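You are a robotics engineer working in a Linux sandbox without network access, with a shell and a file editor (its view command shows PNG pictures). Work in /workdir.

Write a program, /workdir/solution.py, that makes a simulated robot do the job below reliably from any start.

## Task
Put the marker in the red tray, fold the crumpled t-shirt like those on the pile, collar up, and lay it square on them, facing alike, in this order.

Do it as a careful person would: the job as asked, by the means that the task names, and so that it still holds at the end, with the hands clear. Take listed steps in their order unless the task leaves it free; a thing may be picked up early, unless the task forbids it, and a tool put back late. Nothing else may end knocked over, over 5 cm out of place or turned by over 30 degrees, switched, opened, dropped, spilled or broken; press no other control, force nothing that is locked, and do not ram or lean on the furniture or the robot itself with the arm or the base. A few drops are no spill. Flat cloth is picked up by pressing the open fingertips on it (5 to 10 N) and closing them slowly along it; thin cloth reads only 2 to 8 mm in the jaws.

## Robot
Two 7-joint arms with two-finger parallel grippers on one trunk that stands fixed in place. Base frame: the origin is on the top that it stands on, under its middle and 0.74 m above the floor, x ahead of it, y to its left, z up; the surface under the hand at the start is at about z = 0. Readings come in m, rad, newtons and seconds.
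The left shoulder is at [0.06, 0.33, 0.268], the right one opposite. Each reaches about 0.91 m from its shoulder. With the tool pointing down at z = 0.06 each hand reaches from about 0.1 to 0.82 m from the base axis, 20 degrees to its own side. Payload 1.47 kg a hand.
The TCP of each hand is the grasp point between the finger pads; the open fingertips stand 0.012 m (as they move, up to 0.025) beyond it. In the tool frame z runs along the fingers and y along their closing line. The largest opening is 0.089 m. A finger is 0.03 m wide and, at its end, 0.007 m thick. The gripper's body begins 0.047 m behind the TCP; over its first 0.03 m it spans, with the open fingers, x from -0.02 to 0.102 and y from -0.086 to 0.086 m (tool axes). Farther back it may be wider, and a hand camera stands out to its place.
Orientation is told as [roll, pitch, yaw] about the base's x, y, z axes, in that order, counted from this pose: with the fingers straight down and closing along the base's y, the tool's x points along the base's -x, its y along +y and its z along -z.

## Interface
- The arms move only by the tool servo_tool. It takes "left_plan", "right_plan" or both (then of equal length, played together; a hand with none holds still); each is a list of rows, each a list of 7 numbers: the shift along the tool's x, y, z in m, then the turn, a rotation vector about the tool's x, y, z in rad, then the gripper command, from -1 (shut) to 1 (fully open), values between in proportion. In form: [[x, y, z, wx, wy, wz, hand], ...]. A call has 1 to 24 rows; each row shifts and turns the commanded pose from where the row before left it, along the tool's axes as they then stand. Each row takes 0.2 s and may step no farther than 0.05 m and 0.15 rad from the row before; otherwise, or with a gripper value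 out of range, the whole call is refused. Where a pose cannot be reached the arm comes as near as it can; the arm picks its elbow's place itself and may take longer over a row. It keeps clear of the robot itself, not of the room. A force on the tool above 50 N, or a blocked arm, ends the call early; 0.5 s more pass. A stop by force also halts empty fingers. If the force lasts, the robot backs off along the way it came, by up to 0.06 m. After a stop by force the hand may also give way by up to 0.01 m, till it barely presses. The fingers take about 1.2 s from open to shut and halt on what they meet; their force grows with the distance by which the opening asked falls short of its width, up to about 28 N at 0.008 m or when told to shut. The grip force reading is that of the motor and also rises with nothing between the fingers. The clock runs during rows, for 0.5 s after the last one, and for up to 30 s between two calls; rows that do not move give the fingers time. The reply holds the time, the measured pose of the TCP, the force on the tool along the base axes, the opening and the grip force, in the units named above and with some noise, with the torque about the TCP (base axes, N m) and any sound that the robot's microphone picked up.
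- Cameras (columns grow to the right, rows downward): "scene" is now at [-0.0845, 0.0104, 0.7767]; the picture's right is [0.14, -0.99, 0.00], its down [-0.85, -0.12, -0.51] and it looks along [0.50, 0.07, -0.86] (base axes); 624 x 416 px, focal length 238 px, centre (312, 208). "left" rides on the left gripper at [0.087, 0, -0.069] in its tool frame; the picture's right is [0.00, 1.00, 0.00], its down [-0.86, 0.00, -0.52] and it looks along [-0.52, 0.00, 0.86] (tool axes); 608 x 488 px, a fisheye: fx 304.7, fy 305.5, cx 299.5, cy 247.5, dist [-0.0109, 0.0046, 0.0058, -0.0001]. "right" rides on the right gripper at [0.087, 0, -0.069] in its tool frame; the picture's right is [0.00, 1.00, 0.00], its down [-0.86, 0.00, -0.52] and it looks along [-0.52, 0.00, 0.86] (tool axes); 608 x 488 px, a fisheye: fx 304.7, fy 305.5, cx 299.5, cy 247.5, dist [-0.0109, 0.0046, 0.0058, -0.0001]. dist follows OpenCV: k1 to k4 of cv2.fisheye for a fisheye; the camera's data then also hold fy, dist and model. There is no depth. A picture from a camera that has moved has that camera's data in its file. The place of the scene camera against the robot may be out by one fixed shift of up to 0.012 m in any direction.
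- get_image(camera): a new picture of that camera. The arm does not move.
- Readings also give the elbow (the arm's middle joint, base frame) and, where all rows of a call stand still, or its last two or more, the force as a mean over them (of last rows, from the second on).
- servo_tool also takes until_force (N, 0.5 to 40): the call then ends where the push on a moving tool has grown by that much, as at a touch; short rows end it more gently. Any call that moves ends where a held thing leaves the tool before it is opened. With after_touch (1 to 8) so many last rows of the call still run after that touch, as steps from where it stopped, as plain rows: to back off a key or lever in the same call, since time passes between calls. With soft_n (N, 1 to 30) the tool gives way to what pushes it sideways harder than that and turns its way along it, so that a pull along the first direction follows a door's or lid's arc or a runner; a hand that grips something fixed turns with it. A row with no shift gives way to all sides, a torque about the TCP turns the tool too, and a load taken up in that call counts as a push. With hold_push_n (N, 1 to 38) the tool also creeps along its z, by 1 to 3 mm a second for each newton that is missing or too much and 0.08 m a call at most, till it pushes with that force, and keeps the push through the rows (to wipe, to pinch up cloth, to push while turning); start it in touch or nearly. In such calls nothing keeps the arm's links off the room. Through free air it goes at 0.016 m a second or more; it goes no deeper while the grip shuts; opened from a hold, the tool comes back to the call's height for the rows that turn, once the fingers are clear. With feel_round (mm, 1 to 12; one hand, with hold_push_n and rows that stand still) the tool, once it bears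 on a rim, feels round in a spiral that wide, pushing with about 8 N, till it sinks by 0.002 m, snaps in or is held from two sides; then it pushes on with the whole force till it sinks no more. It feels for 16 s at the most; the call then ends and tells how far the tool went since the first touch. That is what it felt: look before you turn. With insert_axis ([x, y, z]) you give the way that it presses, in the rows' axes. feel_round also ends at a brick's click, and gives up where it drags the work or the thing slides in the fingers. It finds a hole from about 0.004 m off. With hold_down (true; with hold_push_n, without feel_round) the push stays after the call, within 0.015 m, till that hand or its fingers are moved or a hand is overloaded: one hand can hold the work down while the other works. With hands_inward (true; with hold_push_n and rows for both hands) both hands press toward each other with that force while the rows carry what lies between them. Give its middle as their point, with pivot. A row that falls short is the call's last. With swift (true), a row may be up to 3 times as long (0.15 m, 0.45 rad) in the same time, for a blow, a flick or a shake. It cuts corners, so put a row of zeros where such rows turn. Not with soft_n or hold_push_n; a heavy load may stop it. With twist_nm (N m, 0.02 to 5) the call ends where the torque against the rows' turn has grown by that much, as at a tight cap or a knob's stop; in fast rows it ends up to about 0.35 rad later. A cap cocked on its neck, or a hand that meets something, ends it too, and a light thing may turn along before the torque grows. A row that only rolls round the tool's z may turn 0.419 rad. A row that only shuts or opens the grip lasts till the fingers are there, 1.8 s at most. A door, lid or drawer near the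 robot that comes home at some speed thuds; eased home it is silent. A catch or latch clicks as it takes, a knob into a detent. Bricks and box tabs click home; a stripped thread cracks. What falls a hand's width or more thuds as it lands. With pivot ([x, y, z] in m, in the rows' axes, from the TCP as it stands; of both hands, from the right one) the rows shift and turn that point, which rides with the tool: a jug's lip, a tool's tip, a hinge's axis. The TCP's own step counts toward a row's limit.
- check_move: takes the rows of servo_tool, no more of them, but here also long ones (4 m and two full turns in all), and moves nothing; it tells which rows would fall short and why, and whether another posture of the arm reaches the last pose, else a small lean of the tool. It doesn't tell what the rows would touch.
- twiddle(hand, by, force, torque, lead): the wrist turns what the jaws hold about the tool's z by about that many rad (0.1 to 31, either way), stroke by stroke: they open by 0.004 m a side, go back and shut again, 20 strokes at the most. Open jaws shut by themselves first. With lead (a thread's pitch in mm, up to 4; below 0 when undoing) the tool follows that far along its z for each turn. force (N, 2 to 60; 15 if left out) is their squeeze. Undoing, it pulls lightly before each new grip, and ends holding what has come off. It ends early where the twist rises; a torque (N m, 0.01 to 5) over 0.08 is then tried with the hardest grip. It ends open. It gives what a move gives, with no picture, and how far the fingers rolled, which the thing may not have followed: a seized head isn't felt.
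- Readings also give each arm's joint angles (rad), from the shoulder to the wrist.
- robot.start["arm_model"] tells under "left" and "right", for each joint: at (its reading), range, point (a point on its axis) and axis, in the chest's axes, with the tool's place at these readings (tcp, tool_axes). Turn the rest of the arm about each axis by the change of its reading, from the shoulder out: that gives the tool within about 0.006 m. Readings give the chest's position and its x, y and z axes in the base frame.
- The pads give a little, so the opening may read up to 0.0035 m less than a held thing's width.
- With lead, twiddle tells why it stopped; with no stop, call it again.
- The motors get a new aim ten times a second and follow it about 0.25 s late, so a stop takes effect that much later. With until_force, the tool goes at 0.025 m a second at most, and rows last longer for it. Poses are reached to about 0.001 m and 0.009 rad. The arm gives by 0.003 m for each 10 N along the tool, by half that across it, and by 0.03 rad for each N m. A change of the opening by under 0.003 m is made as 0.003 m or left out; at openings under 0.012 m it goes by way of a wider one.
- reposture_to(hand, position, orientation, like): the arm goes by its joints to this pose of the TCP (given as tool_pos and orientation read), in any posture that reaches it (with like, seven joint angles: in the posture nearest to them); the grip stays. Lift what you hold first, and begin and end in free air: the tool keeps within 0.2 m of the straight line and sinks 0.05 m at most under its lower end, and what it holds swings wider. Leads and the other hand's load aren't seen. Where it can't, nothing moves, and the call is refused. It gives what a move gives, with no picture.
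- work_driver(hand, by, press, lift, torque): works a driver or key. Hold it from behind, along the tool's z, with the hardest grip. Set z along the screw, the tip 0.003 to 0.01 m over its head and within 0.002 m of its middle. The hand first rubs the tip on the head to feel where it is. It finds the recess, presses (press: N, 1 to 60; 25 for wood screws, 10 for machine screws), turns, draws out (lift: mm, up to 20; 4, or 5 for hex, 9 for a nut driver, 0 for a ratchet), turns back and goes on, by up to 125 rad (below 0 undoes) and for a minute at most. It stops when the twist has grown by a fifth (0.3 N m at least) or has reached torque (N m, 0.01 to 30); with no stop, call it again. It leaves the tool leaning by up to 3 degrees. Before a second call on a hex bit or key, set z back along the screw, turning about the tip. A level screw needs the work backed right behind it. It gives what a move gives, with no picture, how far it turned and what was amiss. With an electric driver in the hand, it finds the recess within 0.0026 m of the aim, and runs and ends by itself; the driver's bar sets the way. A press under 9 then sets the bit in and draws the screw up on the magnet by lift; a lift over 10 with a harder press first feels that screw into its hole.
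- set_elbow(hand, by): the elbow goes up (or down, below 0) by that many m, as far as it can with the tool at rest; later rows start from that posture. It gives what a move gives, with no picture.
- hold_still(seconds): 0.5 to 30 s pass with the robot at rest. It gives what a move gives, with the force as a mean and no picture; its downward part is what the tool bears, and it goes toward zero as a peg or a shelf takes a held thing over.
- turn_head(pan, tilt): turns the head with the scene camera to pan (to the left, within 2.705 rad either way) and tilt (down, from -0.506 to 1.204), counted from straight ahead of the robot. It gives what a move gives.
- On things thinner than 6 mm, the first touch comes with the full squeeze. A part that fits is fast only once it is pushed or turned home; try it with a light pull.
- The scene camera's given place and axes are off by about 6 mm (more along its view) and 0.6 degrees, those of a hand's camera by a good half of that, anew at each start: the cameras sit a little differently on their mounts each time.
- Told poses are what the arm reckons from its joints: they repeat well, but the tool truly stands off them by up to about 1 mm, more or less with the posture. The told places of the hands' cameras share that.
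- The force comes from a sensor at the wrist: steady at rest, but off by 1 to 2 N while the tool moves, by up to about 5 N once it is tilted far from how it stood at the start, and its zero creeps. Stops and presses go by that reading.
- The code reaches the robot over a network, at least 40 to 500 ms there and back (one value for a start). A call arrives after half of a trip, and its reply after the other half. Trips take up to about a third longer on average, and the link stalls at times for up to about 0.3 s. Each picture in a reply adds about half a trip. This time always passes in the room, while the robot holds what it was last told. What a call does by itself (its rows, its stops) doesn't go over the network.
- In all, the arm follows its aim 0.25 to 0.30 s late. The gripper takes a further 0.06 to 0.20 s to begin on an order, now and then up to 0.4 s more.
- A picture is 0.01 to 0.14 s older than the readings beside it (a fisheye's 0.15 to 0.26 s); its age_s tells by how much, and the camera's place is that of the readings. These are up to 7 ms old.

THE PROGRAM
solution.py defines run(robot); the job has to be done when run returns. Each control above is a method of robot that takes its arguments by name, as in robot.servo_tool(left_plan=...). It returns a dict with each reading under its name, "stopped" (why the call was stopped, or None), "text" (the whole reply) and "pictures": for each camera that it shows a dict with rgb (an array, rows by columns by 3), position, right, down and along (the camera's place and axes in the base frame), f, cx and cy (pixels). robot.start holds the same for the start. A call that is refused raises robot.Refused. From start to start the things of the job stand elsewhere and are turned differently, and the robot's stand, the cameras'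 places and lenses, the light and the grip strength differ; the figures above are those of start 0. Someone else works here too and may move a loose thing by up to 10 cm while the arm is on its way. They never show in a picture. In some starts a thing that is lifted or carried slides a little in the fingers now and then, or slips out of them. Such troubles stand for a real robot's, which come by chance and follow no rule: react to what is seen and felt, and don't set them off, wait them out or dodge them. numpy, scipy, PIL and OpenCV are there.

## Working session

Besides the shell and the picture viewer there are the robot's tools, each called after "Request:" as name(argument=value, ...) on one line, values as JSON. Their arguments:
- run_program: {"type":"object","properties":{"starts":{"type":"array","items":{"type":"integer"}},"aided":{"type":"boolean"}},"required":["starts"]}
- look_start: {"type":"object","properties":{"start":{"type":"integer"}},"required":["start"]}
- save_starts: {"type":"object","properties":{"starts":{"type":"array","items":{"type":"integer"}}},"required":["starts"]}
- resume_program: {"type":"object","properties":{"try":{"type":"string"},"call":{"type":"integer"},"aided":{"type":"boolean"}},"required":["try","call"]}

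Start 0 reads:
clock: 0.0
left_tool_pos: [0.4108, 0.3843, 0.3167]
left_orientation: [0.0, 0.0, 0.0]
left_contact_force: [0.0, 0.0, 0.0]
left_wrist_torque: [0.0, 0.0, 0.0]
left_gripper_width: 0.0887
left_finger_force: 0.1
left_joint angles: [-0.649, -0.464, 0.394, 2.192, 0.176, 1.384, 2.817]
left_elbow: [0.002, 0.261, 0.5521]
right_tool_pos: [0.4626, -0.0142, 0.3378]
right_orientation: [-0.002, 0.0, 0.002]
right_contact_force: [0.0, 0.0, 0.0]
right_wrist_torque: [0.0, 0.0, 0.0]
right_gripper_width: 0.0887
right_finger_force: 0.0
right_joint angles: [0.464, 0.119, 0.218, 1.587, -0.026, 1.44, -2.459]
right_elbow: [0.1309, -0.282, 0.5531]
chest position: [-0.0, -0.0001, 0.268]
chest axes: [[1.0, 0.0, 0.0], [0.0, 1.0, 0.0], [0.0, 0.0, 1.0]]
head pan, tilt: [0.138, 1.038]
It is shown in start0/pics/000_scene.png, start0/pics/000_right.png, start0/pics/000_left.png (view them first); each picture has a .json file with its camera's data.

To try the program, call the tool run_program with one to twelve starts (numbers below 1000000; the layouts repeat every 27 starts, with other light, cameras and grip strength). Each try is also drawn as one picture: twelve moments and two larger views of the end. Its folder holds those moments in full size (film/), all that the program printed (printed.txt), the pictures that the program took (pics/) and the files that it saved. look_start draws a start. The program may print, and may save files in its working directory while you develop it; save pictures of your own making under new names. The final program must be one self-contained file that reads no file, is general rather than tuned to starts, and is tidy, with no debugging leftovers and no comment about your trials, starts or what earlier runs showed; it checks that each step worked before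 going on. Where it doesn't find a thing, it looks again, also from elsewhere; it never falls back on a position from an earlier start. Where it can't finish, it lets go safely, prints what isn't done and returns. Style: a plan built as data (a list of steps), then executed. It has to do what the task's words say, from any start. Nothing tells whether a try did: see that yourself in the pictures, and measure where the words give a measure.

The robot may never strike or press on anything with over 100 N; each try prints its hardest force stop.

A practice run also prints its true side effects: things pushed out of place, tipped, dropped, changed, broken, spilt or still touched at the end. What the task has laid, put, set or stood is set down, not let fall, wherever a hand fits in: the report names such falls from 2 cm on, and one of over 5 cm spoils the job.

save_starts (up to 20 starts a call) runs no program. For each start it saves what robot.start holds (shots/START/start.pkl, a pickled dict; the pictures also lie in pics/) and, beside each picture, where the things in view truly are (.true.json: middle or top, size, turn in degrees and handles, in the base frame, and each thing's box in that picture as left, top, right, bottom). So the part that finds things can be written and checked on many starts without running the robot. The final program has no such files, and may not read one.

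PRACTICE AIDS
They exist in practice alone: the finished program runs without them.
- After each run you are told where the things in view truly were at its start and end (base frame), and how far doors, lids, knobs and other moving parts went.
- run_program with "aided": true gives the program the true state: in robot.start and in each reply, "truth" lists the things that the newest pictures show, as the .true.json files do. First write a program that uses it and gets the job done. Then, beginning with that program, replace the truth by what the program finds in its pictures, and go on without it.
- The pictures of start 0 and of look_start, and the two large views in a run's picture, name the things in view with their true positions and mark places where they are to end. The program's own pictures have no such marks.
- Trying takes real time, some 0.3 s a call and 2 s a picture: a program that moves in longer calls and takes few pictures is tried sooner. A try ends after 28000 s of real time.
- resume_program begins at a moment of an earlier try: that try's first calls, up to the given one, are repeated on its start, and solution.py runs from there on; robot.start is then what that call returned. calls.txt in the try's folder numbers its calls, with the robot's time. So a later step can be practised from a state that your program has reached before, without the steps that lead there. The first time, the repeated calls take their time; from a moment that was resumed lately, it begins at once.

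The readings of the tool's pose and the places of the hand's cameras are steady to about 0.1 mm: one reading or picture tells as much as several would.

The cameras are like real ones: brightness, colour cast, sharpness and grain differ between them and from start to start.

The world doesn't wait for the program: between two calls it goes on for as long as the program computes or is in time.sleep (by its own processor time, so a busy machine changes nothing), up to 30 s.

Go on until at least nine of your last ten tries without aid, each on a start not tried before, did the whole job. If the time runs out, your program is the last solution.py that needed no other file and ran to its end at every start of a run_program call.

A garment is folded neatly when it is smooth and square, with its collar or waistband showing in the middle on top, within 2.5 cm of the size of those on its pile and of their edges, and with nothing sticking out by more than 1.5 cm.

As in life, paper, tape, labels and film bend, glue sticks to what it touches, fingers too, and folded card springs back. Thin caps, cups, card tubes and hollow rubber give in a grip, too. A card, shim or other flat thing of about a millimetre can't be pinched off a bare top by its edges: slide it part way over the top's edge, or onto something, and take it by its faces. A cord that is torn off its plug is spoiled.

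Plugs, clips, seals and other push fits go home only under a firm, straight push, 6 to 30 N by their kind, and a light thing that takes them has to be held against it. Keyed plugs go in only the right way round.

```bash
cd /workdir; ls -laR . | head -50; cat start0/pics/*.json; nproc; free -g; python3 -c "import sys,numpy,scipy,cv2,PIL;print(sys.version,numpy.__version__,scipy.__version__,cv2.__version__)"; pip list 2>/dev/null
```

```text
.:
total 16
drwxr-xr-x  4 agent agent 4096 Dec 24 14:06 .
drwxr-xr-x 22 root  root  4096 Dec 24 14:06 ..
drwxr-xr-x  2 agent agent 4096 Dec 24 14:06 pics
drwxr-xr-x  3 agent agent 4096 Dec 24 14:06 start0

./pics:
total 8
drwxr-xr-x 2 agent agent 4096 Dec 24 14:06 .
drwxr-xr-x 4 agent agent 4096 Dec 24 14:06 ..

./start0:
total 12
drwxr-xr-x 3 agent agent 4096 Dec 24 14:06 .
drwxr-xr-x 4 agent agent 4096 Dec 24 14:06 ..
drwxr-xr-x 2 agent agent 4096 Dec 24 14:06 pics

./start0/pics:
total 1156
drwxr-xr-x 2 agent agent   4096 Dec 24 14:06 .
drwxr-xr-x 3 agent agent   4096 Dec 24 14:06 ..
-rw-r--r-- 1 agent agent    273 Jan  1  1970 000_left.json
-rw-r--r-- 1 agent agent 417613 Jan  1  1970 000_left.png
-rw-r--r-- 1 agent agent    272 Jan  1  1970 000_right.json
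-rw-r--r-- 1 agent agent 348494 Jan  1  1970 000_right.png
-rw-r--r-- 1 agent agent    198 Jan  1  1970 000_scene.json
-rw-r--r-- 1 agent agent 391579 Jan  1  1970 000_scene.png
{"position": [0.3237, 0.3846, 0.3863], "right": [-0.0024, 1.0, -0.0008], "down": [0.8558, 0.0025, 0.5173], "along": [0.5173, 0.0005, -0.8558], "f": 304.7, "cx": 299.5, "cy": 247.5, "fy": 305.5, "dist": [-0.0109, 0.0046, 0.0058, -0.0001], "model": "fisheye", "age_s": 0.213}{"position": [0.3755, -0.0152, 0.4059], "right": [-0.0033, 1.0, -0.0018], "down": [0.8559, 0.0037, 0.517], "along": [0.517, 0.0002, -0.8559], "f": 304.7, "cx": 299.5, "cy": 247.5, "fy": 305.5, "dist": [-0.0109, 0.0046, 0.0058, -0.0001], "model": "fisheye", "age_s": 0.206}{"position": [-0.0845, 0.0104, 0.7767], "right": [0.137, -0.9906, 0.0], "down": [-0.8537, -0.1181, -0.5072], "along": [0.5024, 0.0695, -0.8618], "f": 237.7, "cx": 312.0, "cy": 208.0, "age_s": 0.135}2
               total        used        free      shared  buff/cache   available
Mem:               3           0           3           0           0           3
Swap:              0           0           0
3.13.15 (main, Aug  5 2026, 12:25:43) [GCC 15.3.0] 2.3.5 1.16.1 4.12.0
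```

View /workdir/start0/pics/000_scene.png

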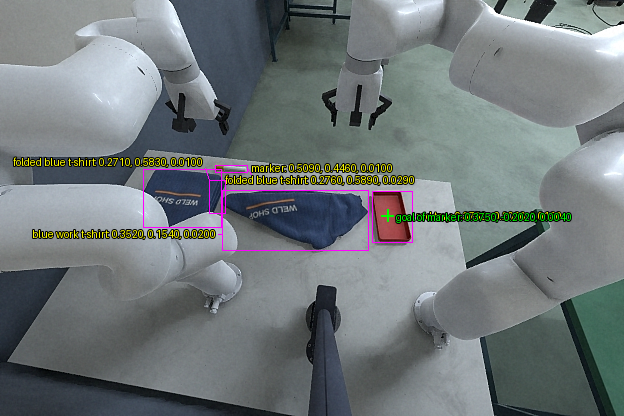

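View /workdir/start0/pics/000_right.png

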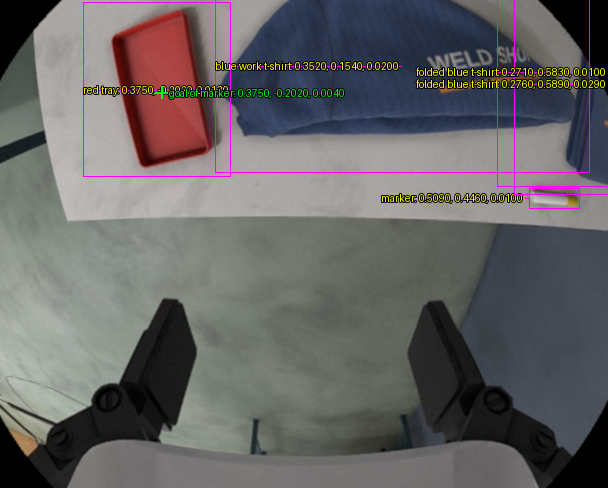

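View /workdir/start0/pics/000_left.png

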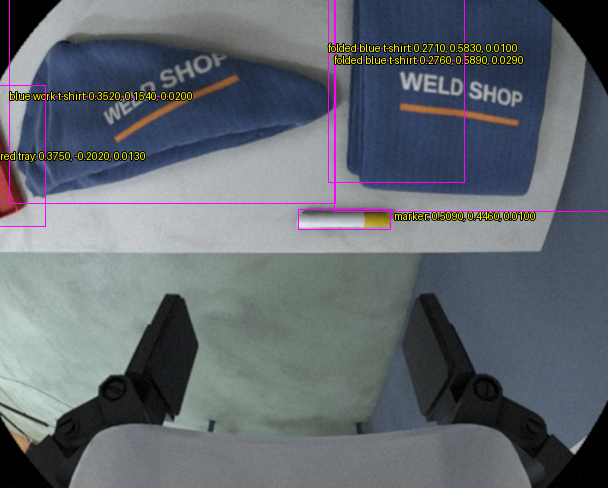

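Request:
save_starts(starts=[0,1,2,3,4,5,6,7,8,9,10,11,12,13,14,15,16,17,18,19])

```text
shots/0: start.pkl, pics/000_scene.true.json, pics/000_right.true.json, pics/000_left.true.json
shots/1: start.pkl, pics/000_scene.true.json, pics/000_right.true.json, pics/000_left.true.json
shots/2: start.pkl, pics/000_scene.true.json, pics/000_right.true.json, pics/000_left.true.json
shots/3: start.pkl, pics/000_scene.true.json, pics/000_right.true.json, pics/000_left.true.json
shots/4: start.pkl, pics/000_scene.true.json, pics/000_right.true.json, pics/000_left.true.json
shots/5: start.pkl, pics/000_scene.true.json, pics/000_right.true.json, pics/000_left.true.json
shots/6: start.pkl, pics/000_scene.true.json, pics/000_right.true.json, pics/000_left.true.json
shots/7: start.pkl, pics/000_scene.true.json, pics/000_right.true.json, pics/000_left.true.json
shots/8: start.pkl, pics/000_scene.true.json, pics/000_right.true.json, pics/000_left.true.json
shots/9: start.pkl, pics/000_scene.true.json, pics/000_right.true.json, pics/000_left.true.json
shots/10: start.pkl, pics/000_scene.true.json, pics/000_right.true.json, pics/000_left.true.json
shots/11: start.pkl, pics/000_scene.true.json, pics/000_right.true.json, pics/000_left.true.json
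shots/12: start.pkl, pics/000_scene.true.json, pics/000_right.true.json, pics/000_left.true.json
shots/13: start.pkl, pics/000_scene.true.json, pics/000_right.true.json, pics/000_left.true.json
shots/14: start.pkl, pics/000_scene.true.json, pics/000_right.true.json, pics/000_left.true.json
shots/15: start.pkl, pics/000_scene.true.json, pics/000_right.true.json, pics/000_left.true.json
shots/16: start.pkl, pics/000_scene.true.json, pics/000_right.true.json, pics/000_left.true.json
shots/17: start.pkl, pics/000_scene.true.json, pics/000_right.true.json, pics/000_left.true.json
shots/18: start.pkl, pics/000_scene.true.json, pics/000_right.true.json, pics/000_left.true.json
shots/19: start.pkl, pics/000_scene.true.json, pics/000_right.true.json, pics/000_left.true.json
```

```bash
cd /workdir; ls -R shots | head -30; ls pics | head; cat shots/0/pics/*.true.json
```

```text
shots:
0
1
10
11
12
13
14
15
16
17
18
19
2
3
4
5
6
7
8
9

shots/0:
pics
start.pkl

shots/0/pics:
000_left.json
000_left.png
000_left.true.json
{"time_s": 0.0, "things": [{"name": "marker", "centre": [0.509, 0.446, 0.01], "size": [0.13, 0.021, 0.019], "yaw": 91.0, "tilt": 0, "foot_top_z": [0.0, 0.019], "box": [298, 209, 390, 229]}, {"name": "red tray", "top": [0.375, -0.202, 0.004], "size": [0.104, 0.194], "yaw": 98.0}, {"name": "blue work t-shirt", "centre": [0.352, 0.154, 0.02], "corners": [[0.448, -0.089, 0.011], [0.357, 0.422, 0.023], [0.322, 0.405, 0.025], [0.303, -0.066, 0.007]], "top_z": 0.055, "own_corners": [[0.428, -0.099, 0.01], [0.367, 0.095, 0.001], [0.333, 0.195, 0.02], [0.362, -0.111, 0.006]], "lies_open": 0.25, "neck": [0.324, 0.108, 0.002], "box": [9, -7, 335, 203]}, {"name": "folded blue t-shirt", "centre": [0.276, 0.589, 0.029], "size": [0.286, 0.372, 0.02], "yaw": 91.0, "tilt": 0, "foot_top_z":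 [0.02, 0.039], "box": [334, -90, 612, 211]}, {"name": "folded blue t-shirt", "centre": [0.271, 0.583, 0.01], "size": [0.286, 0.372, 0.02], "yaw": 89.0, "tilt": 0, "foot_top_z": [0.0, 0.02], "box": [328, -85, 464, 182]}, {"name": "red tray", "centre": [0.375, -0.202, 0.013], "size": [0.11, 0.2, 0.025], "yaw": 98.0, "tilt": 0, "foot_top_z": [0.0, 0.025], "box": [-48, 85, 45, 226]}]}{"time_s": 0.0, "things": [{"name": "marker", "centre": [0.509, 0.446, 0.01], "size": [0.13, 0.021, 0.019], "yaw": 91.0, "tilt": 0, "foot_top_z": [0.0, 0.019], "box": [529, 188, 579, 208]}, {"name": "red tray", "top": [0.375, -0.202, 0.004], "size": [0.104, 0.194], "yaw": 98.0}, {"name": "blue work t-shirt", "centre": [0.352, 0.154, 0.02], "corners": [[0.448, -0.089, 0.011], [0.357, 0.422, 0.023], [0.322, 0.405, 0.025], [0.303, -0.066, 0.007]], "top_z": 0.055, "own_corners": [[0.428, -0.099, 0.01], [0.367, 0.095, 0.001], [0.333, 0.195, 0.02], [0.362, -0.111, 0.006]], "lies_open": 0.25, "neck": [0.324, 0.108, 0.002], "box": [215, -39, 589, 172]}, {"name": "folded blue t-shirt", "centre": [0.276, 0.589, 0.029], "size": [0.286, 0.372, 0.02], "yaw": 91.0, "tilt": 0, "foot_top_z": [0.02, 0.039], "box": [514, -29, 645, 194]}, {"name": "folded blue t-shirt", "centre": [0.271, 0.583, 0.01], "size": [0.286, 0.372, 0.02], "yaw": 89.0, "tilt": 0, "foot_top_z": [0.0, 0.02], "box": [497, -46, 644, 186]}, {"name": "red tray", "centre": [0.375, -0.202, 0.013], "size": [0.11, 0.2, 0.025], "yaw": 98.0, "tilt": 0, "foot_top_z": [0.0, 0.025], "box": [83, 2, 230, 176]}]}{"time_s": 0.0, "things": [{"name": "marker", "centre": [0.509, 0.446, 0.01], "size": [0.13, 0.021, 0.019], "yaw": 91.0, "tilt": 0, "foot_top_z": [0.0, 0.019], "box": [215, 165, 247, 172]}, {"name": "red tray", "top": [0.375, -0.202, 0.004], "size":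 [0.104, 0.194], "yaw": 98.0}, {"name": "blue work t-shirt", "centre": [0.352, 0.154, 0.02], "corners": [[0.448, -0.089, 0.011], [0.357, 0.422, 0.023], [0.322, 0.405, 0.025], [0.303, -0.066, 0.007]], "top_z": 0.055, "own_corners": [[0.428, -0.099, 0.01], [0.367, 0.095, 0.001], [0.333, 0.195, 0.02], [0.362, -0.111, 0.006]], "lies_open": 0.25, "neck": [0.324, 0.108, 0.002], "box": [222, 190, 368, 250]}, {"name": "folded blue t-shirt", "centre": [0.276, 0.589, 0.029], "size": [0.286, 0.372, 0.02], "yaw": 91.0, "tilt": 0, "foot_top_z": [0.02, 0.039], "box": [143, 169, 221, 227]}, {"name": "folded blue t-shirt", "centre": [0.271, 0.583, 0.01], "size": [0.286, 0.372, 0.02], "yaw": 89.0, "tilt": 0, "foot_top_z": [0.0, 0.02], "box": [209, 180, 225, 213]}, {"name": "red tray", "centre": [0.375, -0.202, 0.013], "size": [0.11, 0.2, 0.025], "yaw": 98.0, "tilt": 0, "foot_top_z": [0.0, 0.025], "box": [372, 191, 412, 242]}]}
```

Request:
save_starts(starts=[20,21,22,23,24,25,26,27,28,29])

```text
shots/20: start.pkl, pics/000_scene.true.json, pics/000_right.true.json, pics/000_left.true.json
shots/21: start.pkl, pics/000_scene.true.json, pics/000_right.true.json, pics/000_left.true.json
shots/22: start.pkl, pics/000_scene.true.json, pics/000_right.true.json, pics/000_left.true.json
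shots/23: start.pkl, pics/000_scene.true.json, pics/000_right.true.json, pics/000_left.true.json
shots/24: start.pkl, pics/000_scene.true.json, pics/000_right.true.json, pics/000_left.true.json
shots/25: start.pkl, pics/000_scene.true.json, pics/000_right.true.json, pics/000_left.true.json
shots/26: start.pkl, pics/000_scene.true.json, pics/000_right.true.json, pics/000_left.true.json
shots/27: start.pkl, pics/000_scene.true.json, pics/000_right.true.json, pics/000_left.true.json
shots/28: start.pkl, pics/000_scene.true.json, pics/000_right.true.json, pics/000_left.true.json
shots/29: start.pkl, pics/000_scene.true.json, pics/000_right.true.json, pics/000_left.true.json
```

```bash
cd /workdir; python3 -c "
import pickle
s=pickle.load(open('shots/0/start.pkl','rb'))
for k,v in s.items():
    if k=='pictures':
        for c,p in v.items(): print(c,{a:(b if a!='rgb' else b.shape) for a,b in p.items()})
    else: print(k,repr(v))
"
mkdir -p tools v
cat > tools/mont.py <<'E'
import sys,cv2,numpy as np
def mont(files,out,cols=3,scale=1.0,labels=None):
    ims=[cv2.imread(f) if isinstance(f,str) else f for f in files]
    h=max(i.shape[0] for i in ims); w=max(i.shape[1] for i in ims)
    rows=(len(ims)+cols-1)//cols
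    M=np.zeros((rows*h,cols*w,3),np.uint8)
    for k,i in enumerate(ims):
        i=i.copy()
        lab=labels[k] if labels else (files[k][-32:] if isinstance(files[k],str) else str(k))
        cv2.putText(i,lab,(5,15),0,0.5,(0,255,255),1)
        M[k//cols*h:k//cols*h+i.shape[0],k%cols*w:k%cols*w+i.shape[1]]=i
    if scale!=1: M=cv2.resize(M,None,fx=scale,fy=scale,interpolation=cv2.INTER_AREA if scale<1 else cv2.INTER_CUBIC)
    cv2.imwrite(out,M)
if __name__=='__main__':
    mont(sys.argv[4:],sys.argv[1],int(sys.argv[2]),float(sys.argv[3]))
E
python3 tools/mont.py v/m1.png 3 1 $(for i in 1 2 3 4 5 6 7 8 9; do echo shots/$i/pics/000_scene.png; done)
```

```text
stopped None
text 'clock: 0.0\nleft_tool_pos: [0.4108, 0.3843, 0.3167]\nleft_orientation: [0.0, 0.0, 0.0]\nleft_contact_force: [0.0, 0.0, 0.0]\nleft_wrist_torque: [0.0, 0.0, 0.0]\nleft_gripper_width: 0.0887\nleft_finger_force: 0.1\nleft_joint angles: [-0.649, -0.464, 0.394, 2.192, 0.176, 1.384, 2.817]\nleft_elbow: [0.002, 0.261, 0.5521]\nright_tool_pos: [0.4626, -0.0142, 0.3378]\nright_orientation: [-0.002, 0.0, 0.002]\nright_contact_force: [0.0, 0.0, 0.0]\nright_wrist_torque: [0.0, 0.0, 0.0]\nright_gripper_width: 0.0887\nright_finger_force: 0.0\nright_joint angles: [0.464, 0.119, 0.218, 1.587, -0.026, 1.44, -2.459]\nright_elbow: [0.1309, -0.282, 0.5531]\nchest position: [-0.0, -0.0001, 0.268]\nchest axes: [[1.0, 0.0, 0.0], [0.0, 1.0, 0.0], [0.0, 0.0, 1.0]]\nhead pan, tilt: [0.138, 1.038]'
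clock 0.0
left_tool_pos [0.4108, 0.3843, 0.3167]
left_orientation [0.0, 0.0, 0.0]
left_contact_force [0.0, 0.0, 0.0]
left_wrist_torque [0.0, 0.0, 0.0]
left_gripper_width 0.0887
left_finger_force 0.1
left_joint angles [-0.649, -0.464, 0.394, 2.192, 0.176, 1.384, 2.817]
left_elbow [0.002, 0.261, 0.5521]
right_tool_pos [0.4626, -0.0142, 0.3378]
right_orientation [-0.002, 0.0, 0.002]
right_contact_force [0.0, 0.0, 0.0]
right_wrist_torque [0.0, 0.0, 0.0]
right_gripper_width 0.0887
right_finger_force 0.0
right_joint angles [0.464, 0.119, 0.218, 1.587, -0.026, 1.44, -2.459]
right_elbow [0.1309, -0.282, 0.5531]
chest position [-0.0, -0.0001, 0.268]
chest axes [[1.0, 0.0, 0.0], [0.0, 1.0, 0.0], [0.0, 0.0, 1.0]]
head pan, tilt [0.138, 1.038]
scene {'position': array([-0.0845,  0.0104,  0.7767]), 'right': array([ 0.137 , -0.9906,  0.    ]), 'down': array([-0.8537, -0.1181, -0.5072]), 'along': array([ 0.5024,  0.0695, -0.8618]), 'f': 237.7, 'cx': 312.0, 'cy': 208.0, 'age_s': 0.135, 'rgb': (416, 624, 3)}
right {'position': array([ 0.3755, -0.0152,  0.4059]), 'right': array([-0.0033,  1.    , -0.0018]), 'down': array([0.8559, 0.0037, 0.517 ]), 'along': array([ 5.170e-01,  2.000e-04, -8.559e-01]), 'f': 304.7, 'cx': 299.5, 'cy': 247.5, 'fy': 305.5, 'dist': array([-0.0109,  0.0046,  0.0058, -0.0001]), 'model': 'fisheye', 'age_s': 0.206, 'rgb': (488, 608, 3)}
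left {'position': array([0.3237, 0.3846, 0.3863]), 'right': array([-2.4e-03,  1.0e+00, -8.0e-04]), 'down': array([0.8558, 0.0025, 0.5173]), 'along': array([ 5.173e-01,  5.000e-04, -8.558e-01]), 'f': 304.7, 'cx': 299.5, 'cy': 247.5, 'fy': 305.5, 'dist': array([-0.0109,  0.0046,  0.0058, -0.0001]), 'model': 'fisheye', 'age_s': 0.213, 'rgb': (488, 608, 3)}
arm_model {'left': {'at': [-0.64874, -0.46426, 0.39427, 2.19266, 0.17593, 1.38474, 2.81626], 'range': [[-3.05433, 3.05433], [-2.02458, 2.05949], [-3.05433, 3.05433], [-0.05236, 3.15905], [-3.05433, 3.05433], [-1.65806, 3.10669], [-3.05433, 3.05433]], 'point': [[0.06, 0.33, 0.0], [0.06, 0.33, 0.0], [-0.0445, 0.2507, 0.262], [0.0022, 0.2609, 0.2837], [0.3388, 0.3601, 0.2954], [0.3388, 0.3601, 0.2954], [0.4108, 0.3844, 0.1984]], 'axis': [[0.0, 0.0, -1.0], [-0.6041, 0.7969, 0.0], [0.3568, 0.2705, -0.8942], [-0.2842, 0.9432, 0.172], [-0.9312, -0.3142, 0.1849], [-0.3197, 0.9475, 0.0], [-0.0001, 0.0, 1.0]], 'slides': [False, False, False, False, False, False, False], 'tcp': [0.4108, 0.3844, 0.0486], 'tool_axes': [[-1.0, -0.0001, -0.0001], [-0.0001, 1.0, 0.0], [0.0001, 0.0, -1.0]]}, 'right': {'at': [0.46408, 0.11868, 0.21817, 1.58703, -0.0267, 1.43955, -2.4583], 'range': [[-3.05433, 3.05433], [-2.02458, 2.05949], [-3.05433, 3.05433], [-0.05236, 3.15905], [-3.05433, 3.05433], [-1.65806, 3.10669], [-3.05433, 3.05433]], 'point': [[0.06, -0.33, 0.0], [0.06, -0.33, 0.0], [0.091, -0.3145, 0.291], [0.1315, -0.2815, 0.2849], [0.4037, -0.062, 0.3166], [0.4037, -0.062, 0.3166], [0.4626, -0.0141, 0.2196]], 'axis': [[0.0, 0.0, 1.0], [-0.4476, 0.8942, 0.0], [0.1059, 0.053, 0.993], [-0.6292, 0.7768, 0.0256], [0.7682, 0.6265, -0.1316], [-0.6321, 0.7749, -0.0008], [0.0, -0.0011, -1.0]], 'slides': [False, False, False, False, False, False, False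], 'tcp': [0.4626, -0.0143, 0.0698], 'tool_axes': [[-1.0, -0.001, 0.0], [-0.001, 1.0, -0.0011], [0.0, -0.0011, -1.0]]}}
```

View /workdir/v/m1.png

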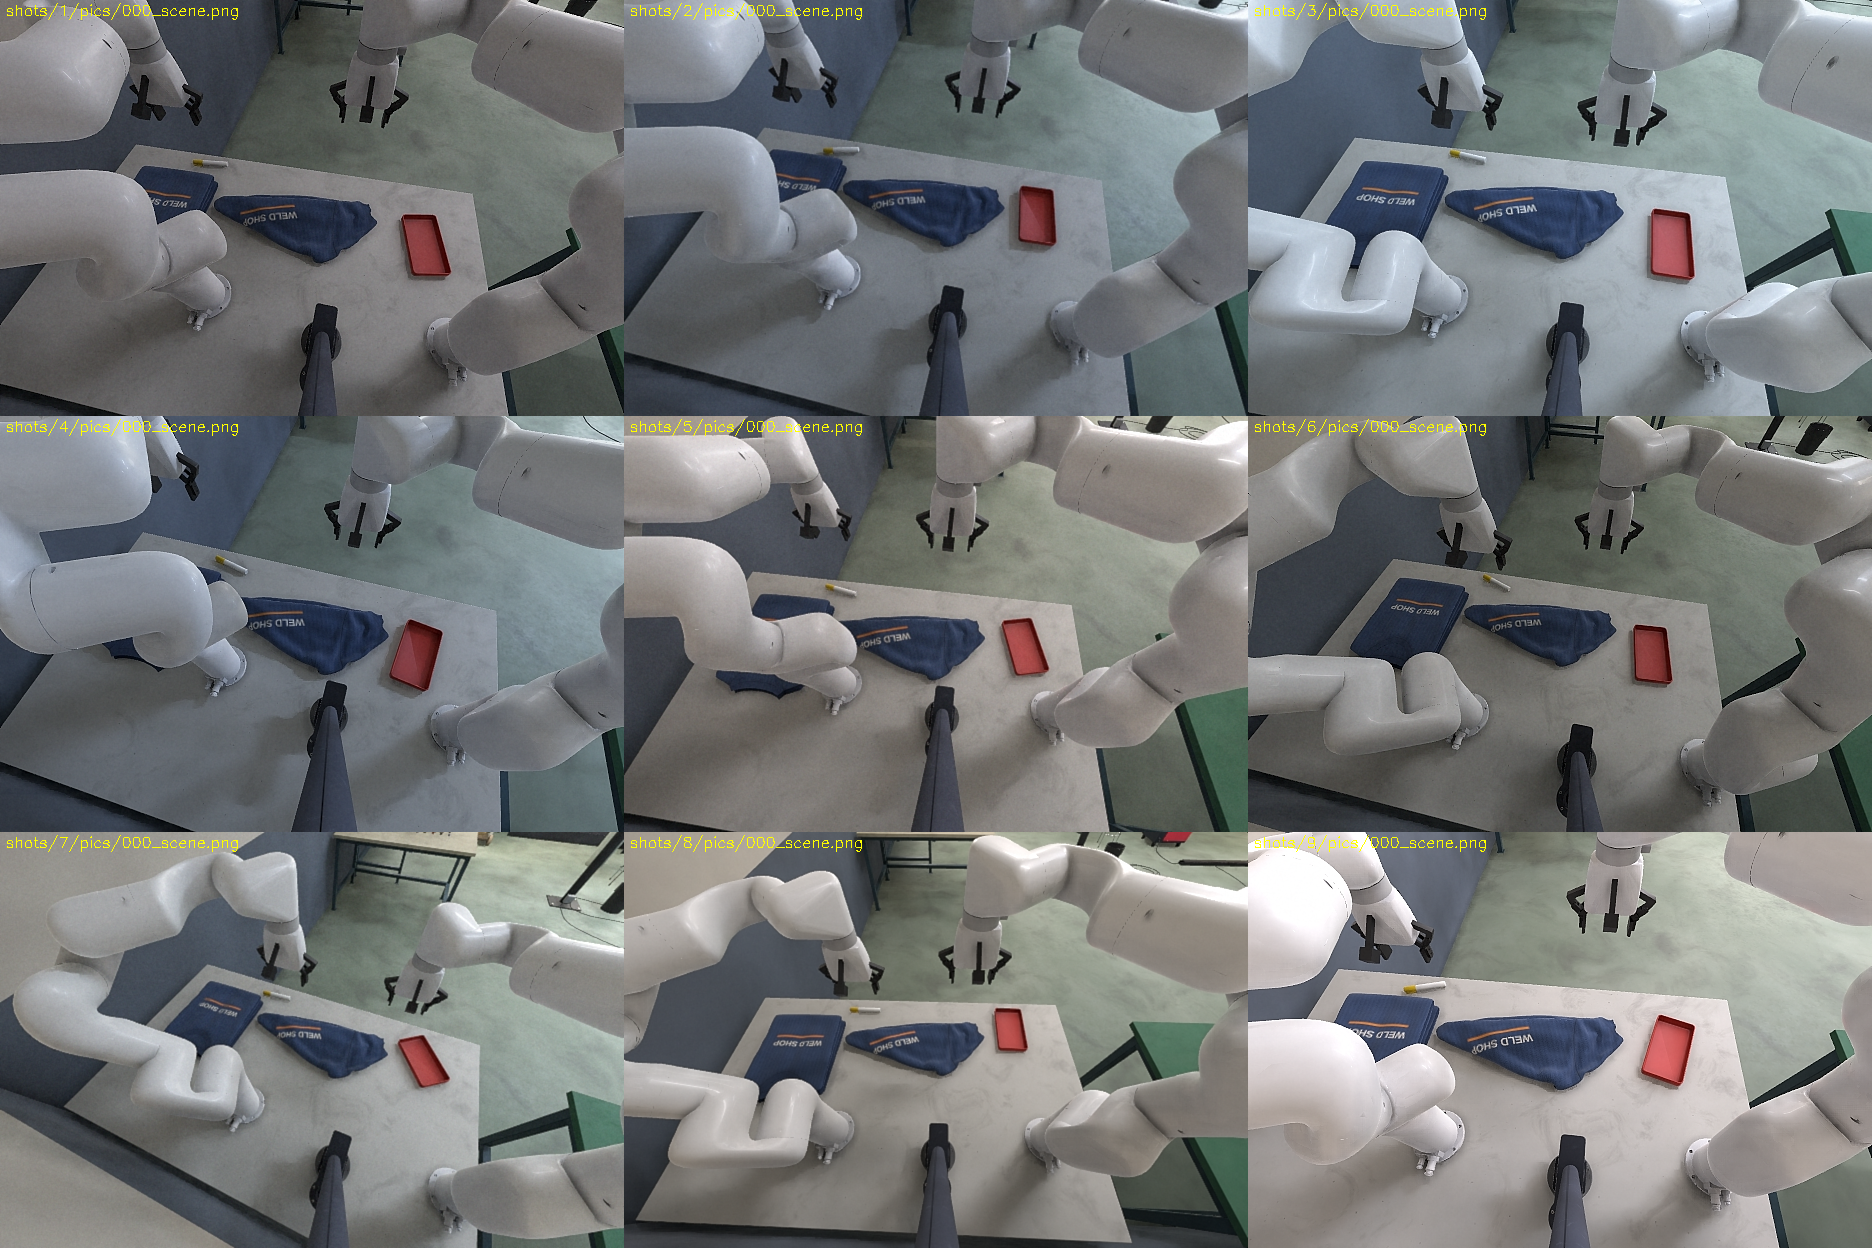

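```bash
cd /workdir; python3 -c "
import json,pickle,numpy as np
for i in range(30):
    T={}
    for c in ['scene','left','right']:
        t=json.load(open(f'shots/{i}/pics/000_{c}.true.json'))['things']
        for x in t:
            T[(x['name'],x.get('centre',[0,0,9])[2]>0.02 if 'folded' in x['name'] else 'centre' in x)]=x
    s=pickle.load(open(f'shots/{i}/start.pkl','rb'))
    m=T.get(('marker',True));tr=T[('red tray',True)];p=T.get(('folded blue t-shirt',True));p0=T.get(('folded blue t-shirt',False));sh=T[('blue work t-shirt',True)]
    print(i,'M',m['centre'][:2],m['yaw'],'T',tr['centre'][:2],tr['yaw'],'P',p['centre'][:2],p['yaw'],p['size'],p0 and (p0['centre'][:2],p0['yaw']))
    print('    S',sh['centre'],sh['own_corners'],sh['neck'],sh['lies_open'], 'f',s['pictures']['scene']['f'],s['pictures']['left']['f'])
"
python3 tools/mont.py v/m1.png 4 0.75 $(for i in 10 11 12 13 14 15 16 17 18 19 20 21 22 23 24 25; do echo shots/$i/pics/000_scene.png; done)
```

```text
0 M [0.509, 0.446] 91.0 T [0.375, -0.202] 98.0 P [0.276, 0.589] 91.0 [0.286, 0.372, 0.02] ([0.271, 0.583], 89.0)
    S [0.352, 0.154, 0.02] [[0.428, -0.099, 0.01], [0.367, 0.095, 0.001], [0.333, 0.195, 0.02], [0.362, -0.111, 0.006]] [0.324, 0.108, 0.002] 0.25 f 237.7 304.7
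1 M [0.523, 0.511] 96.0 T [0.332, -0.269] 100.0 P [0.276, 0.589] 91.0 [0.286, 0.372, 0.02] ([0.271, 0.583], 89.0)
    S [0.352, 0.154, 0.02] [[0.428, -0.099, 0.01], [0.367, 0.095, 0.001], [0.333, 0.195, 0.02], [0.362, -0.111, 0.006]] [0.324, 0.108, 0.002] 0.25 f 268.8 304.7
2 M [0.511, 0.497] 103.0 T [0.376, -0.224] 92.0 P [0.277, 0.589] 91.0 [0.286, 0.372, 0.02] ([0.271, 0.583], 89.0)
    S [0.352, 0.154, 0.02] [[0.428, -0.099, 0.01], [0.367, 0.095, 0.001], [0.333, 0.195, 0.02], [0.362, -0.111, 0.006]] [0.324, 0.108, 0.002] 0.25 f 269.8 304.7
3 M [0.532, 0.411] 82.0 T [0.299, -0.256] 89.0 P [0.276, 0.589] 91.0 [0.286, 0.372, 0.02] None
    S [0.352, 0.154, 0.02] [[0.428, -0.099, 0.01], [0.367, 0.095, 0.001], [0.333, 0.195, 0.02], [0.362, -0.111, 0.006]] [0.324, 0.108, 0.002] 0.25 f 291.0 304.7
4 M [0.407, 0.454] 76.0 T [0.245, -0.21] 81.0 P [0.177, 0.589] 91.0 [0.286, 0.372, 0.02] ([0.171, 0.583], 89.0)
    S [0.252, 0.154, 0.02] [[0.328, -0.099, 0.01], [0.267, 0.095, 0.001], [0.233, 0.195, 0.02], [0.262, -0.111, 0.006]] [0.224, 0.108, 0.002] 0.25 f 273.4 304.7
5 M [0.418, 0.448] 79.0 T [0.27, -0.255] 104.0 P [0.177, 0.589] 91.0 [0.286, 0.372, 0.02] ([0.171, 0.583], 89.0)
    S [0.252, 0.154, 0.02] [[0.328, -0.099, 0.01], [0.267, 0.095, 0.001], [0.233, 0.195, 0.02], [0.262, -0.111, 0.006]] [0.224, 0.108, 0.002] 0.25 f 236.2 304.7Traceback (most recent call last):
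  File "<string>", line 11, in <module>
    print(i,'M',m['centre'][:2],m['yaw'],'T',tr['centre'][:2],tr['yaw'],'P',p['centre'][:2],p['yaw'],p['size'],p0 and (p0['centre'][:2],p0['yaw']))
                                                                            ~^^^^^^^^^^
TypeError: 'NoneType' object is not subscriptable
```

View /workdir/v/m1.png

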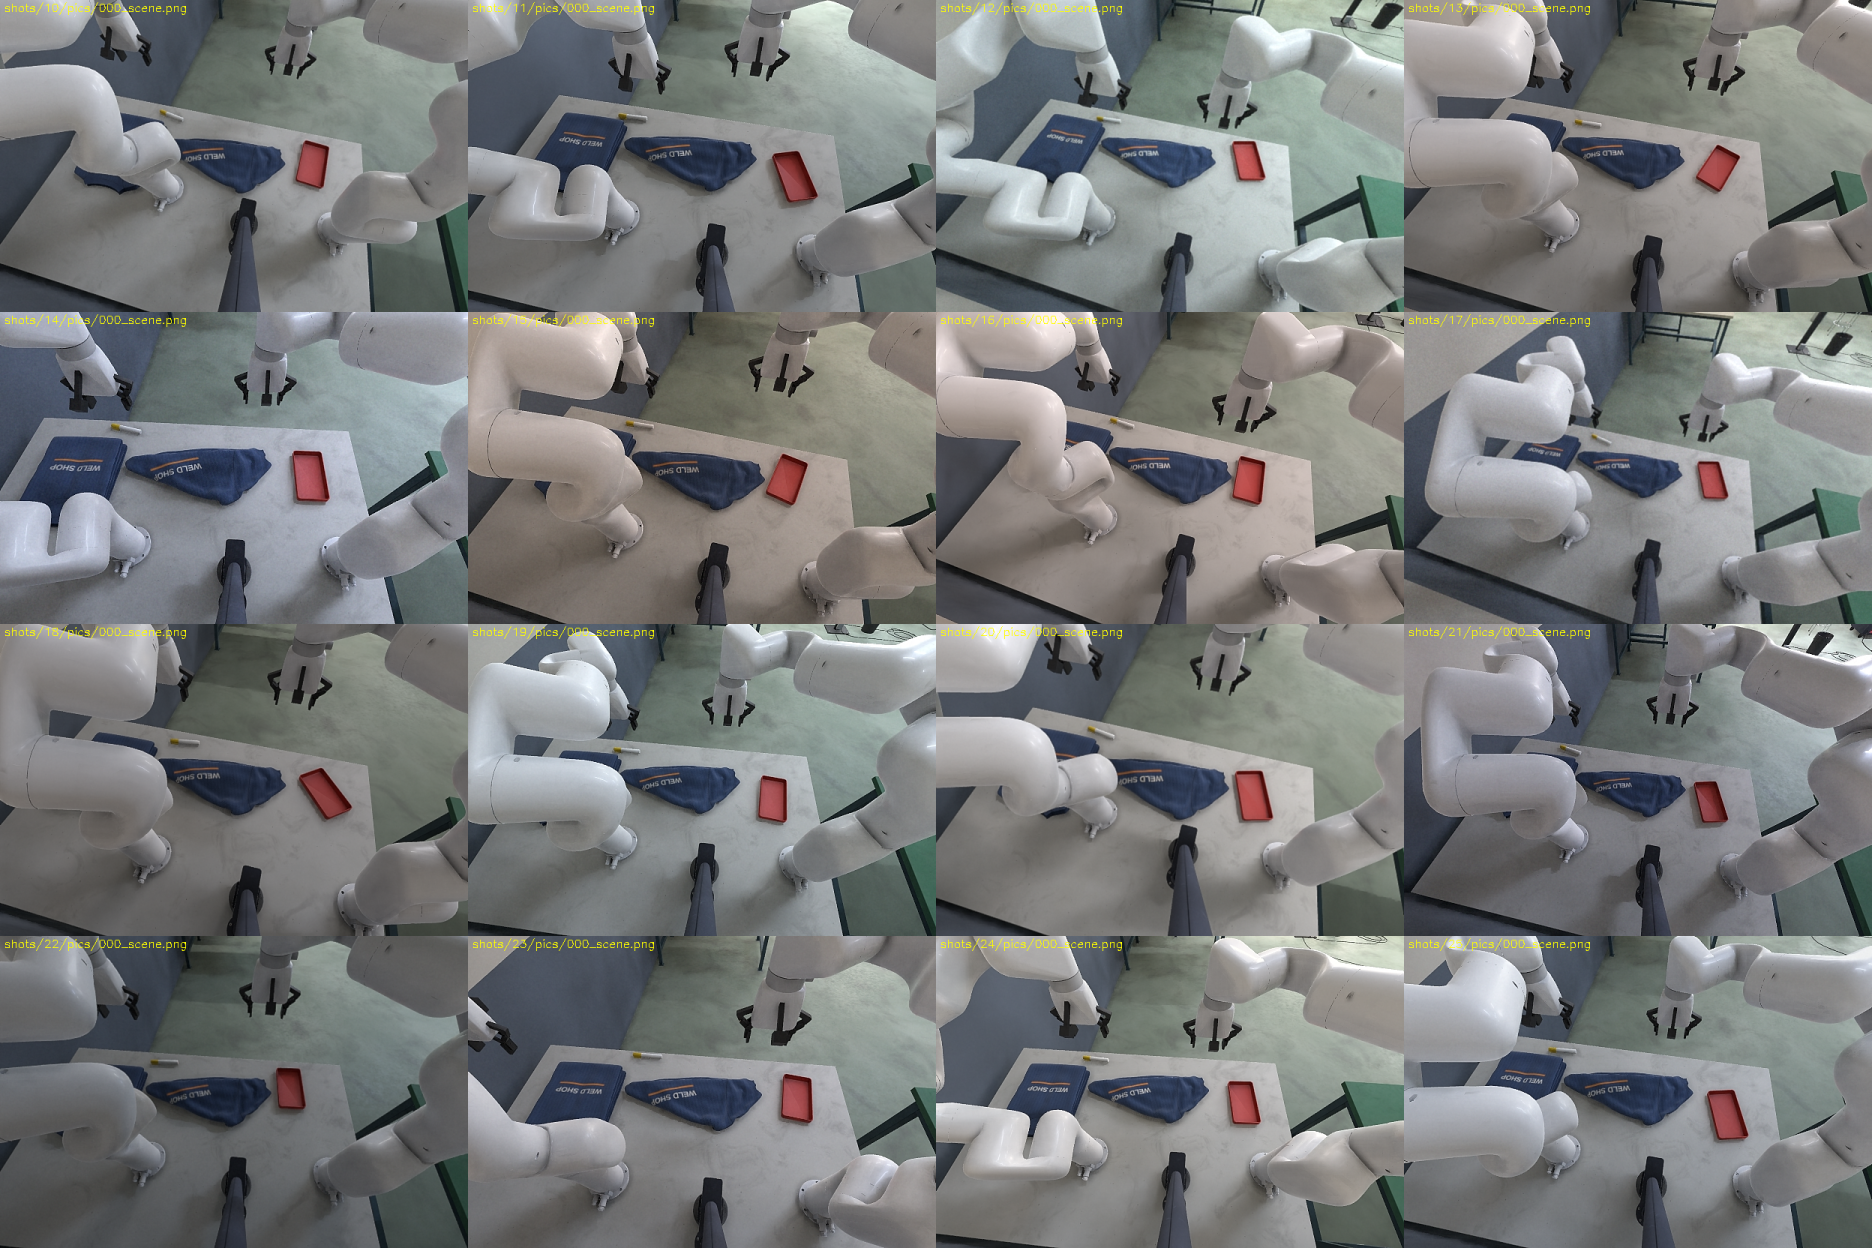

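```bash
cd /workdir; python3 -c "
import json,pickle,numpy as np
for i in range(30):
    T={}
    for c in ['scene','left','right']:
        t=json.load(open(f'shots/{i}/pics/000_{c}.true.json'))['things']
        for x in t:
            T[(x['name'],x.get('centre',[0,0,9])[2]>0.02 if 'folded' in x['name'] else 'centre' in x)]=x
    s=pickle.load(open(f'shots/{i}/start.pkl','rb'))
    m=T.get(('marker',True));tr=T[('red tray',True)];p=T.get(('folded blue t-shirt',True));p0=T.get(('folded blue t-shirt',False));sh=T[('blue work t-shirt',True)]
    print(i,'M',m and (m['centre'][:2],m['yaw']),'T',tr['centre'][:2],tr['yaw'],'P',p and (p['centre'][:2],p['yaw']),'S',sh['centre'],sh['own_corners'][0], 'f',s['pictures']['scene']['f'],s['left_tool_pos'],s['left_joint angles'][:3],s['right_joint angles'][:3])
"

```

```text
0 M ([0.509, 0.446], 91.0) T [0.375, -0.202] 98.0 P ([0.276, 0.589], 91.0) S [0.352, 0.154, 0.02] [0.428, -0.099, 0.01] f 237.7 [0.4108, 0.3843, 0.3167] [-0.649, -0.464, 0.394] [0.464, 0.119, 0.218]
1 M ([0.523, 0.511], 96.0) T [0.332, -0.269] 100.0 P ([0.276, 0.589], 91.0) S [0.352, 0.154, 0.02] [0.428, -0.099, 0.01] f 268.8 [0.3969, 0.4344, 0.3367] [-0.74, -0.459, 0.342] [0.469, 0.119, 0.213]
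2 M ([0.511, 0.497], 103.0) T [0.376, -0.224] 92.0 P ([0.277, 0.589], 91.0) S [0.352, 0.154, 0.02] [0.428, -0.099, 0.01] f 269.8 [0.4239, 0.437, 0.3147] [-0.686, -0.363, 0.333] [0.559, 0.187, 0.175]
3 M ([0.532, 0.411], 82.0) T [0.299, -0.256] 89.0 P ([0.276, 0.589], 91.0) S [0.352, 0.154, 0.02] [0.428, -0.099, 0.01] f 291.0 [0.3769, 0.2684, 0.3265] [1.391, -0.883, -0.763] [0.632, -0.162, 0.07]
4 M ([0.407, 0.454], 76.0) T [0.245, -0.21] 81.0 P ([0.177, 0.589], 91.0) S [0.252, 0.154, 0.02] [0.328, -0.099, 0.01] f 273.4 [0.3444, 0.4674, 0.3596] [-0.857, -0.574, 0.284] [0.759, 0.052, 0.082]
5 M ([0.418, 0.448], 79.0) T [0.27, -0.255] 104.0 P ([0.177, 0.589], 91.0) S [0.252, 0.154, 0.02] [0.328, -0.099, 0.01] f 236.2 [0.4571, 0.4004, 0.2571] [-0.401, -0.246, 0.206] [0.771, 0.03, 0.056]
6 M ([0.563, 0.412], 68.0) T [0.363, -0.19] 94.0 P None S [0.402, 0.204, 0.02] [0.478, -0.049, 0.01] f 260.1 [0.3495, 0.304, 0.3398] [0.974, -0.817, -0.559] [0.433, 0.298, 0.29]
7 M ([0.548, 0.463], 94.0) T [0.455, -0.194] 125.0 P None S [0.402, 0.204, 0.02] [0.478, -0.049, 0.01] f 233.6 [0.3652, 0.2847, 0.3288] [1.117, -0.799, -0.639] [0.487, 0.028, 0.115]
8 M ([0.555, 0.329], 90.0) T [0.474, -0.277] 89.0 P ([0.327, 0.539], 91.0) S [0.402, 0.104, 0.02] [0.478, -0.149, 0.01] f 232.6 [0.3956, 0.24, 0.2993] [1.414, -0.77, -0.824] [0.707, -0.215, -0.033]
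9 M ([0.515, 0.519], 107.0) T [0.364, -0.249] 74.0 P ([0.276, 0.589], 91.0) S [0.352, 0.154, 0.02] [0.428, -0.099, 0.01] f 304.6 [0.3921, 0.4089, 0.2838] [-0.721, -0.515, 0.394] [0.476, 0.08, 0.173]
10 M ([0.41, 0.455], 79.0) T [0.311, -0.235] 85.0 P ([0.176, 0.589], 91.0) S [0.252, 0.154, 0.02] [0.328, -0.099, 0.01] f 251.9 [0.4106, 0.492, 0.314] [-0.756, -0.33, 0.274] [0.108, 0.295, 0.548]
11 M ([0.496, 0.442], 92.0) T [0.333, -0.265] 109.0 P ([0.276, 0.589], 91.0) S [0.352, 0.154, 0.02] [0.428, -0.099, 0.01] f 289.1 [0.3741, 0.2734, 0.3247] [1.258, -0.82, -0.714] [0.428, 0.094, 0.234]
12 M ([0.548, 0.505], 94.0) T [0.48, -0.209] 105.0 P None S [0.402, 0.204, 0.02] [0.478, -0.049, 0.01] f 268.2 [0.3382, 0.3152, 0.3593] [1.3, -1.023, -0.644] [0.674, -0.122, 0.054]
13 M ([0.539, 0.406], 92.0) T [0.432, -0.213] 66.0 P ([0.327, 0.639], 91.0) S [0.402, 0.204, 0.02] [0.478, -0.049, 0.01] f 283.9 [0.4162, 0.4141, 0.3269] [-0.951, -0.473, 0.565] [0.278, 0.082, 0.284]
14 M ([0.521, 0.473], 78.0) T [0.343, -0.26] 91.0 P ([0.277, 0.589], 91.0) S [0.352, 0.154, 0.02] [0.428, -0.099, 0.01] f 315.4 [0.3592, 0.35, 0.3204] [1.279, -1.093, -0.756] [0.499, 0.021, 0.096]
15 M ([0.528, 0.467], 92.0) T [0.408, -0.206] 76.0 P ([0.277, 0.589], 91.0) S [0.352, 0.154, 0.02] [0.428, -0.099, 0.01] f 299.1 [0.4393, 0.3659, 0.2944] [-1.005, -0.48, 0.745] [0.229, 0.117, 0.367]
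16 M ([0.531, 0.441], 84.0) T [0.39, -0.193] 89.0 P ([0.277, 0.589], 91.0) S [0.352, 0.154, 0.02] [0.428, -0.099, 0.01] f 275.0 [0.4671, 0.4349, 0.2645] [-0.97, -0.239, 0.656] [0.616, -0.185, 0.07]
17 M ([0.542, 0.399], 76.0) T [0.444, -0.211] 104.0 P ([0.327, 0.639], 91.0) S [0.402, 0.204, 0.02] [0.478, -0.049, 0.01] f 243.9 [0.396, 0.3662, 0.2814] [-0.876, -0.606, 0.607] [0.478, -0.014, 0.096]
18 M ([0.554, 0.395], 98.0) T [0.432, -0.218] 126.0 P None S [0.402, 0.204, 0.02] [0.478, -0.049, 0.01] f 307.8 [0.4344, 0.337, 0.357] [-1.058, -0.543, 0.766] [0.274, 0.234, 0.4]
19 M ([0.5, 0.439], 90.0) T [0.315, -0.262] 84.0 P ([0.277, 0.589], 91.0) S [0.352, 0.154, 0.02] [0.428, -0.099, 0.01] f 261.1 [0.4242, 0.3516, 0.2619] [-1.061, -0.59, 0.82] [0.431, 0.093, 0.229]
20 M ([0.407, 0.469], 81.0) T [0.278, -0.213] 106.0 P ([0.177, 0.589], 91.0) S [0.252, 0.154, 0.02] [0.328, -0.099, 0.01] f 285.1 [0.3888, 0.4195, 0.3403] [-0.562, -0.482, 0.225] [0.565, 0.197, 0.178]
21 M ([0.521, 0.525], 78.0) T [0.339, -0.233] 103.0 P ([0.277, 0.589], 91.0) S [0.352, 0.154, 0.02] [0.428, -0.099, 0.01] f 241.7 [0.4162, 0.4071, 0.3159] [-1.047, -0.52, 0.653] [0.532, 0.182, 0.195]
22 M ([0.508, 0.386], 93.0) T [0.413, -0.202] 93.0 P ([0.277, 0.589], 91.0) S [0.352, 0.154, 0.02] [0.428, -0.099, 0.01] f 272.1 [0.4151, 0.396, 0.3595] [-1.058, -0.525, 0.644] [0.518, 0.033, 0.091]
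23 M ([0.589, 0.327], 90.0) T [0.431, -0.305] 82.0 P ([0.326, 0.539], 91.0) S [0.402, 0.104, 0.02] [0.478, -0.149, 0.01] f 304.8 [0.3165, 0.6378, 0.3094] [-0.262, -0.316, -0.529] [0.899, -0.309, -0.234]
24 M ([0.518, 0.44], 86.0) T [0.333, -0.267] 93.0 P ([0.277, 0.589], 91.0) S [0.352, 0.154, 0.02] [0.428, -0.099, 0.01] f 263.7 [0.356, 0.2963, 0.3504] [1.391, -0.993, -0.702] [0.714, -0.225, -0.042]
25 M ([0.51, 0.491], 93.0) T [0.307, -0.252] 103.0 P ([0.276, 0.589], 91.0) S [0.352, 0.154, 0.02] [0.428, -0.099, 0.01] f 287.6 [0.3806, 0.3756, 0.3157] [-0.717, -0.599, 0.431] [0.471, 0.176, 0.246]
26 M ([0.576, 0.475], 94.0) T [0.37, -0.183] 74.0 P ([0.327, 0.639], 91.0) S [0.402, 0.204, 0.02] [0.478, -0.049, 0.01] f 306.6 [0.4122, 0.4095, 0.3596] [-1.072, -0.515, 0.628] [0.372, 0.25, 0.321]
27 M ([0.509, 0.446], 91.0) T [0.375, -0.202] 98.0 P ([0.277, 0.589], 91.0) S [0.352, 0.154, 0.02] [0.428, -0.099, 0.01] f 254.1 [0.3859, 0.3535, 0.3103] [1.225, -0.967, -0.82] [0.119, 0.206, 0.475]
28 M ([0.523, 0.511], 96.0) T [0.331, -0.269] 100.0 P ([0.277, 0.589], 91.0) S [0.352, 0.154, 0.02] [0.428, -0.099, 0.01] f 285.8 [0.4295, 0.4148, 0.2664] [-1.068, -0.452, 0.719] [0.511, 0.168, 0.206]
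29 M ([0.511, 0.497], 103.0) T [0.376, -0.224] 92.0 P ([0.276, 0.589], 91.0) S [0.352, 0.154, 0.02] [0.428, -0.099, 0.01] f 253.4 [0.3922, 0.3, 0.3488] [1.166, -0.74, -0.71] [0.452, 0.129, 0.241]
```

Request:
look_start(start=3)

```text
clock: 0.0
left_tool_pos: [0.3769, 0.2684, 0.3265]
left_orientation: [0.0, 0.0, 0.0]
left_contact_force: [0.0, 0.0, 0.0]
left_wrist_torque: [0.0, 0.0, 0.0]
left_gripper_width: 0.0889
left_finger_force: 0.0
left_joint angles: [1.391, -0.883, -0.763, 2.208, -0.565, 1.642, -2.342]
left_elbow: [0.0591, 0.5362, 0.483]
right_tool_pos: [0.3882, -0.0496, 0.3136]
right_orientation: [0.0, 0.0, 0.002]
right_contact_force: [0.0, 0.0, 0.0]
right_wrist_torque: [0.0, 0.0, 0.0]
right_gripper_width: 0.0889
right_finger_force: 0.1
right_joint angles: [0.632, -0.162, 0.07, 1.97, 0.01, 1.333, -2.445]
right_elbow: [0.061, -0.3239, 0.566]
chest position: [0.0001, 0.0001, 0.268]
chest axes: [[1.0, 0.0, 0.0], [0.0, 1.0, 0.0], [0.0, 0.0, 1.0]]
head pan, tilt: [0.141, 1.04]
pictures: runs/003_start3/pics/000_scene.png, runs/003_start3/pics/000_right.png, runs/003_start3/pics/000_left.png
```

```bash
cd /workdir; python3 tools/mont.py v/m1.png 2 1.5 runs/003_start3/pics/000_scene.png shots/3/pics/000_left.png shots/3/pics/000_right.png shots/23/pics/000_left.png
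```

```text
(no output)
```

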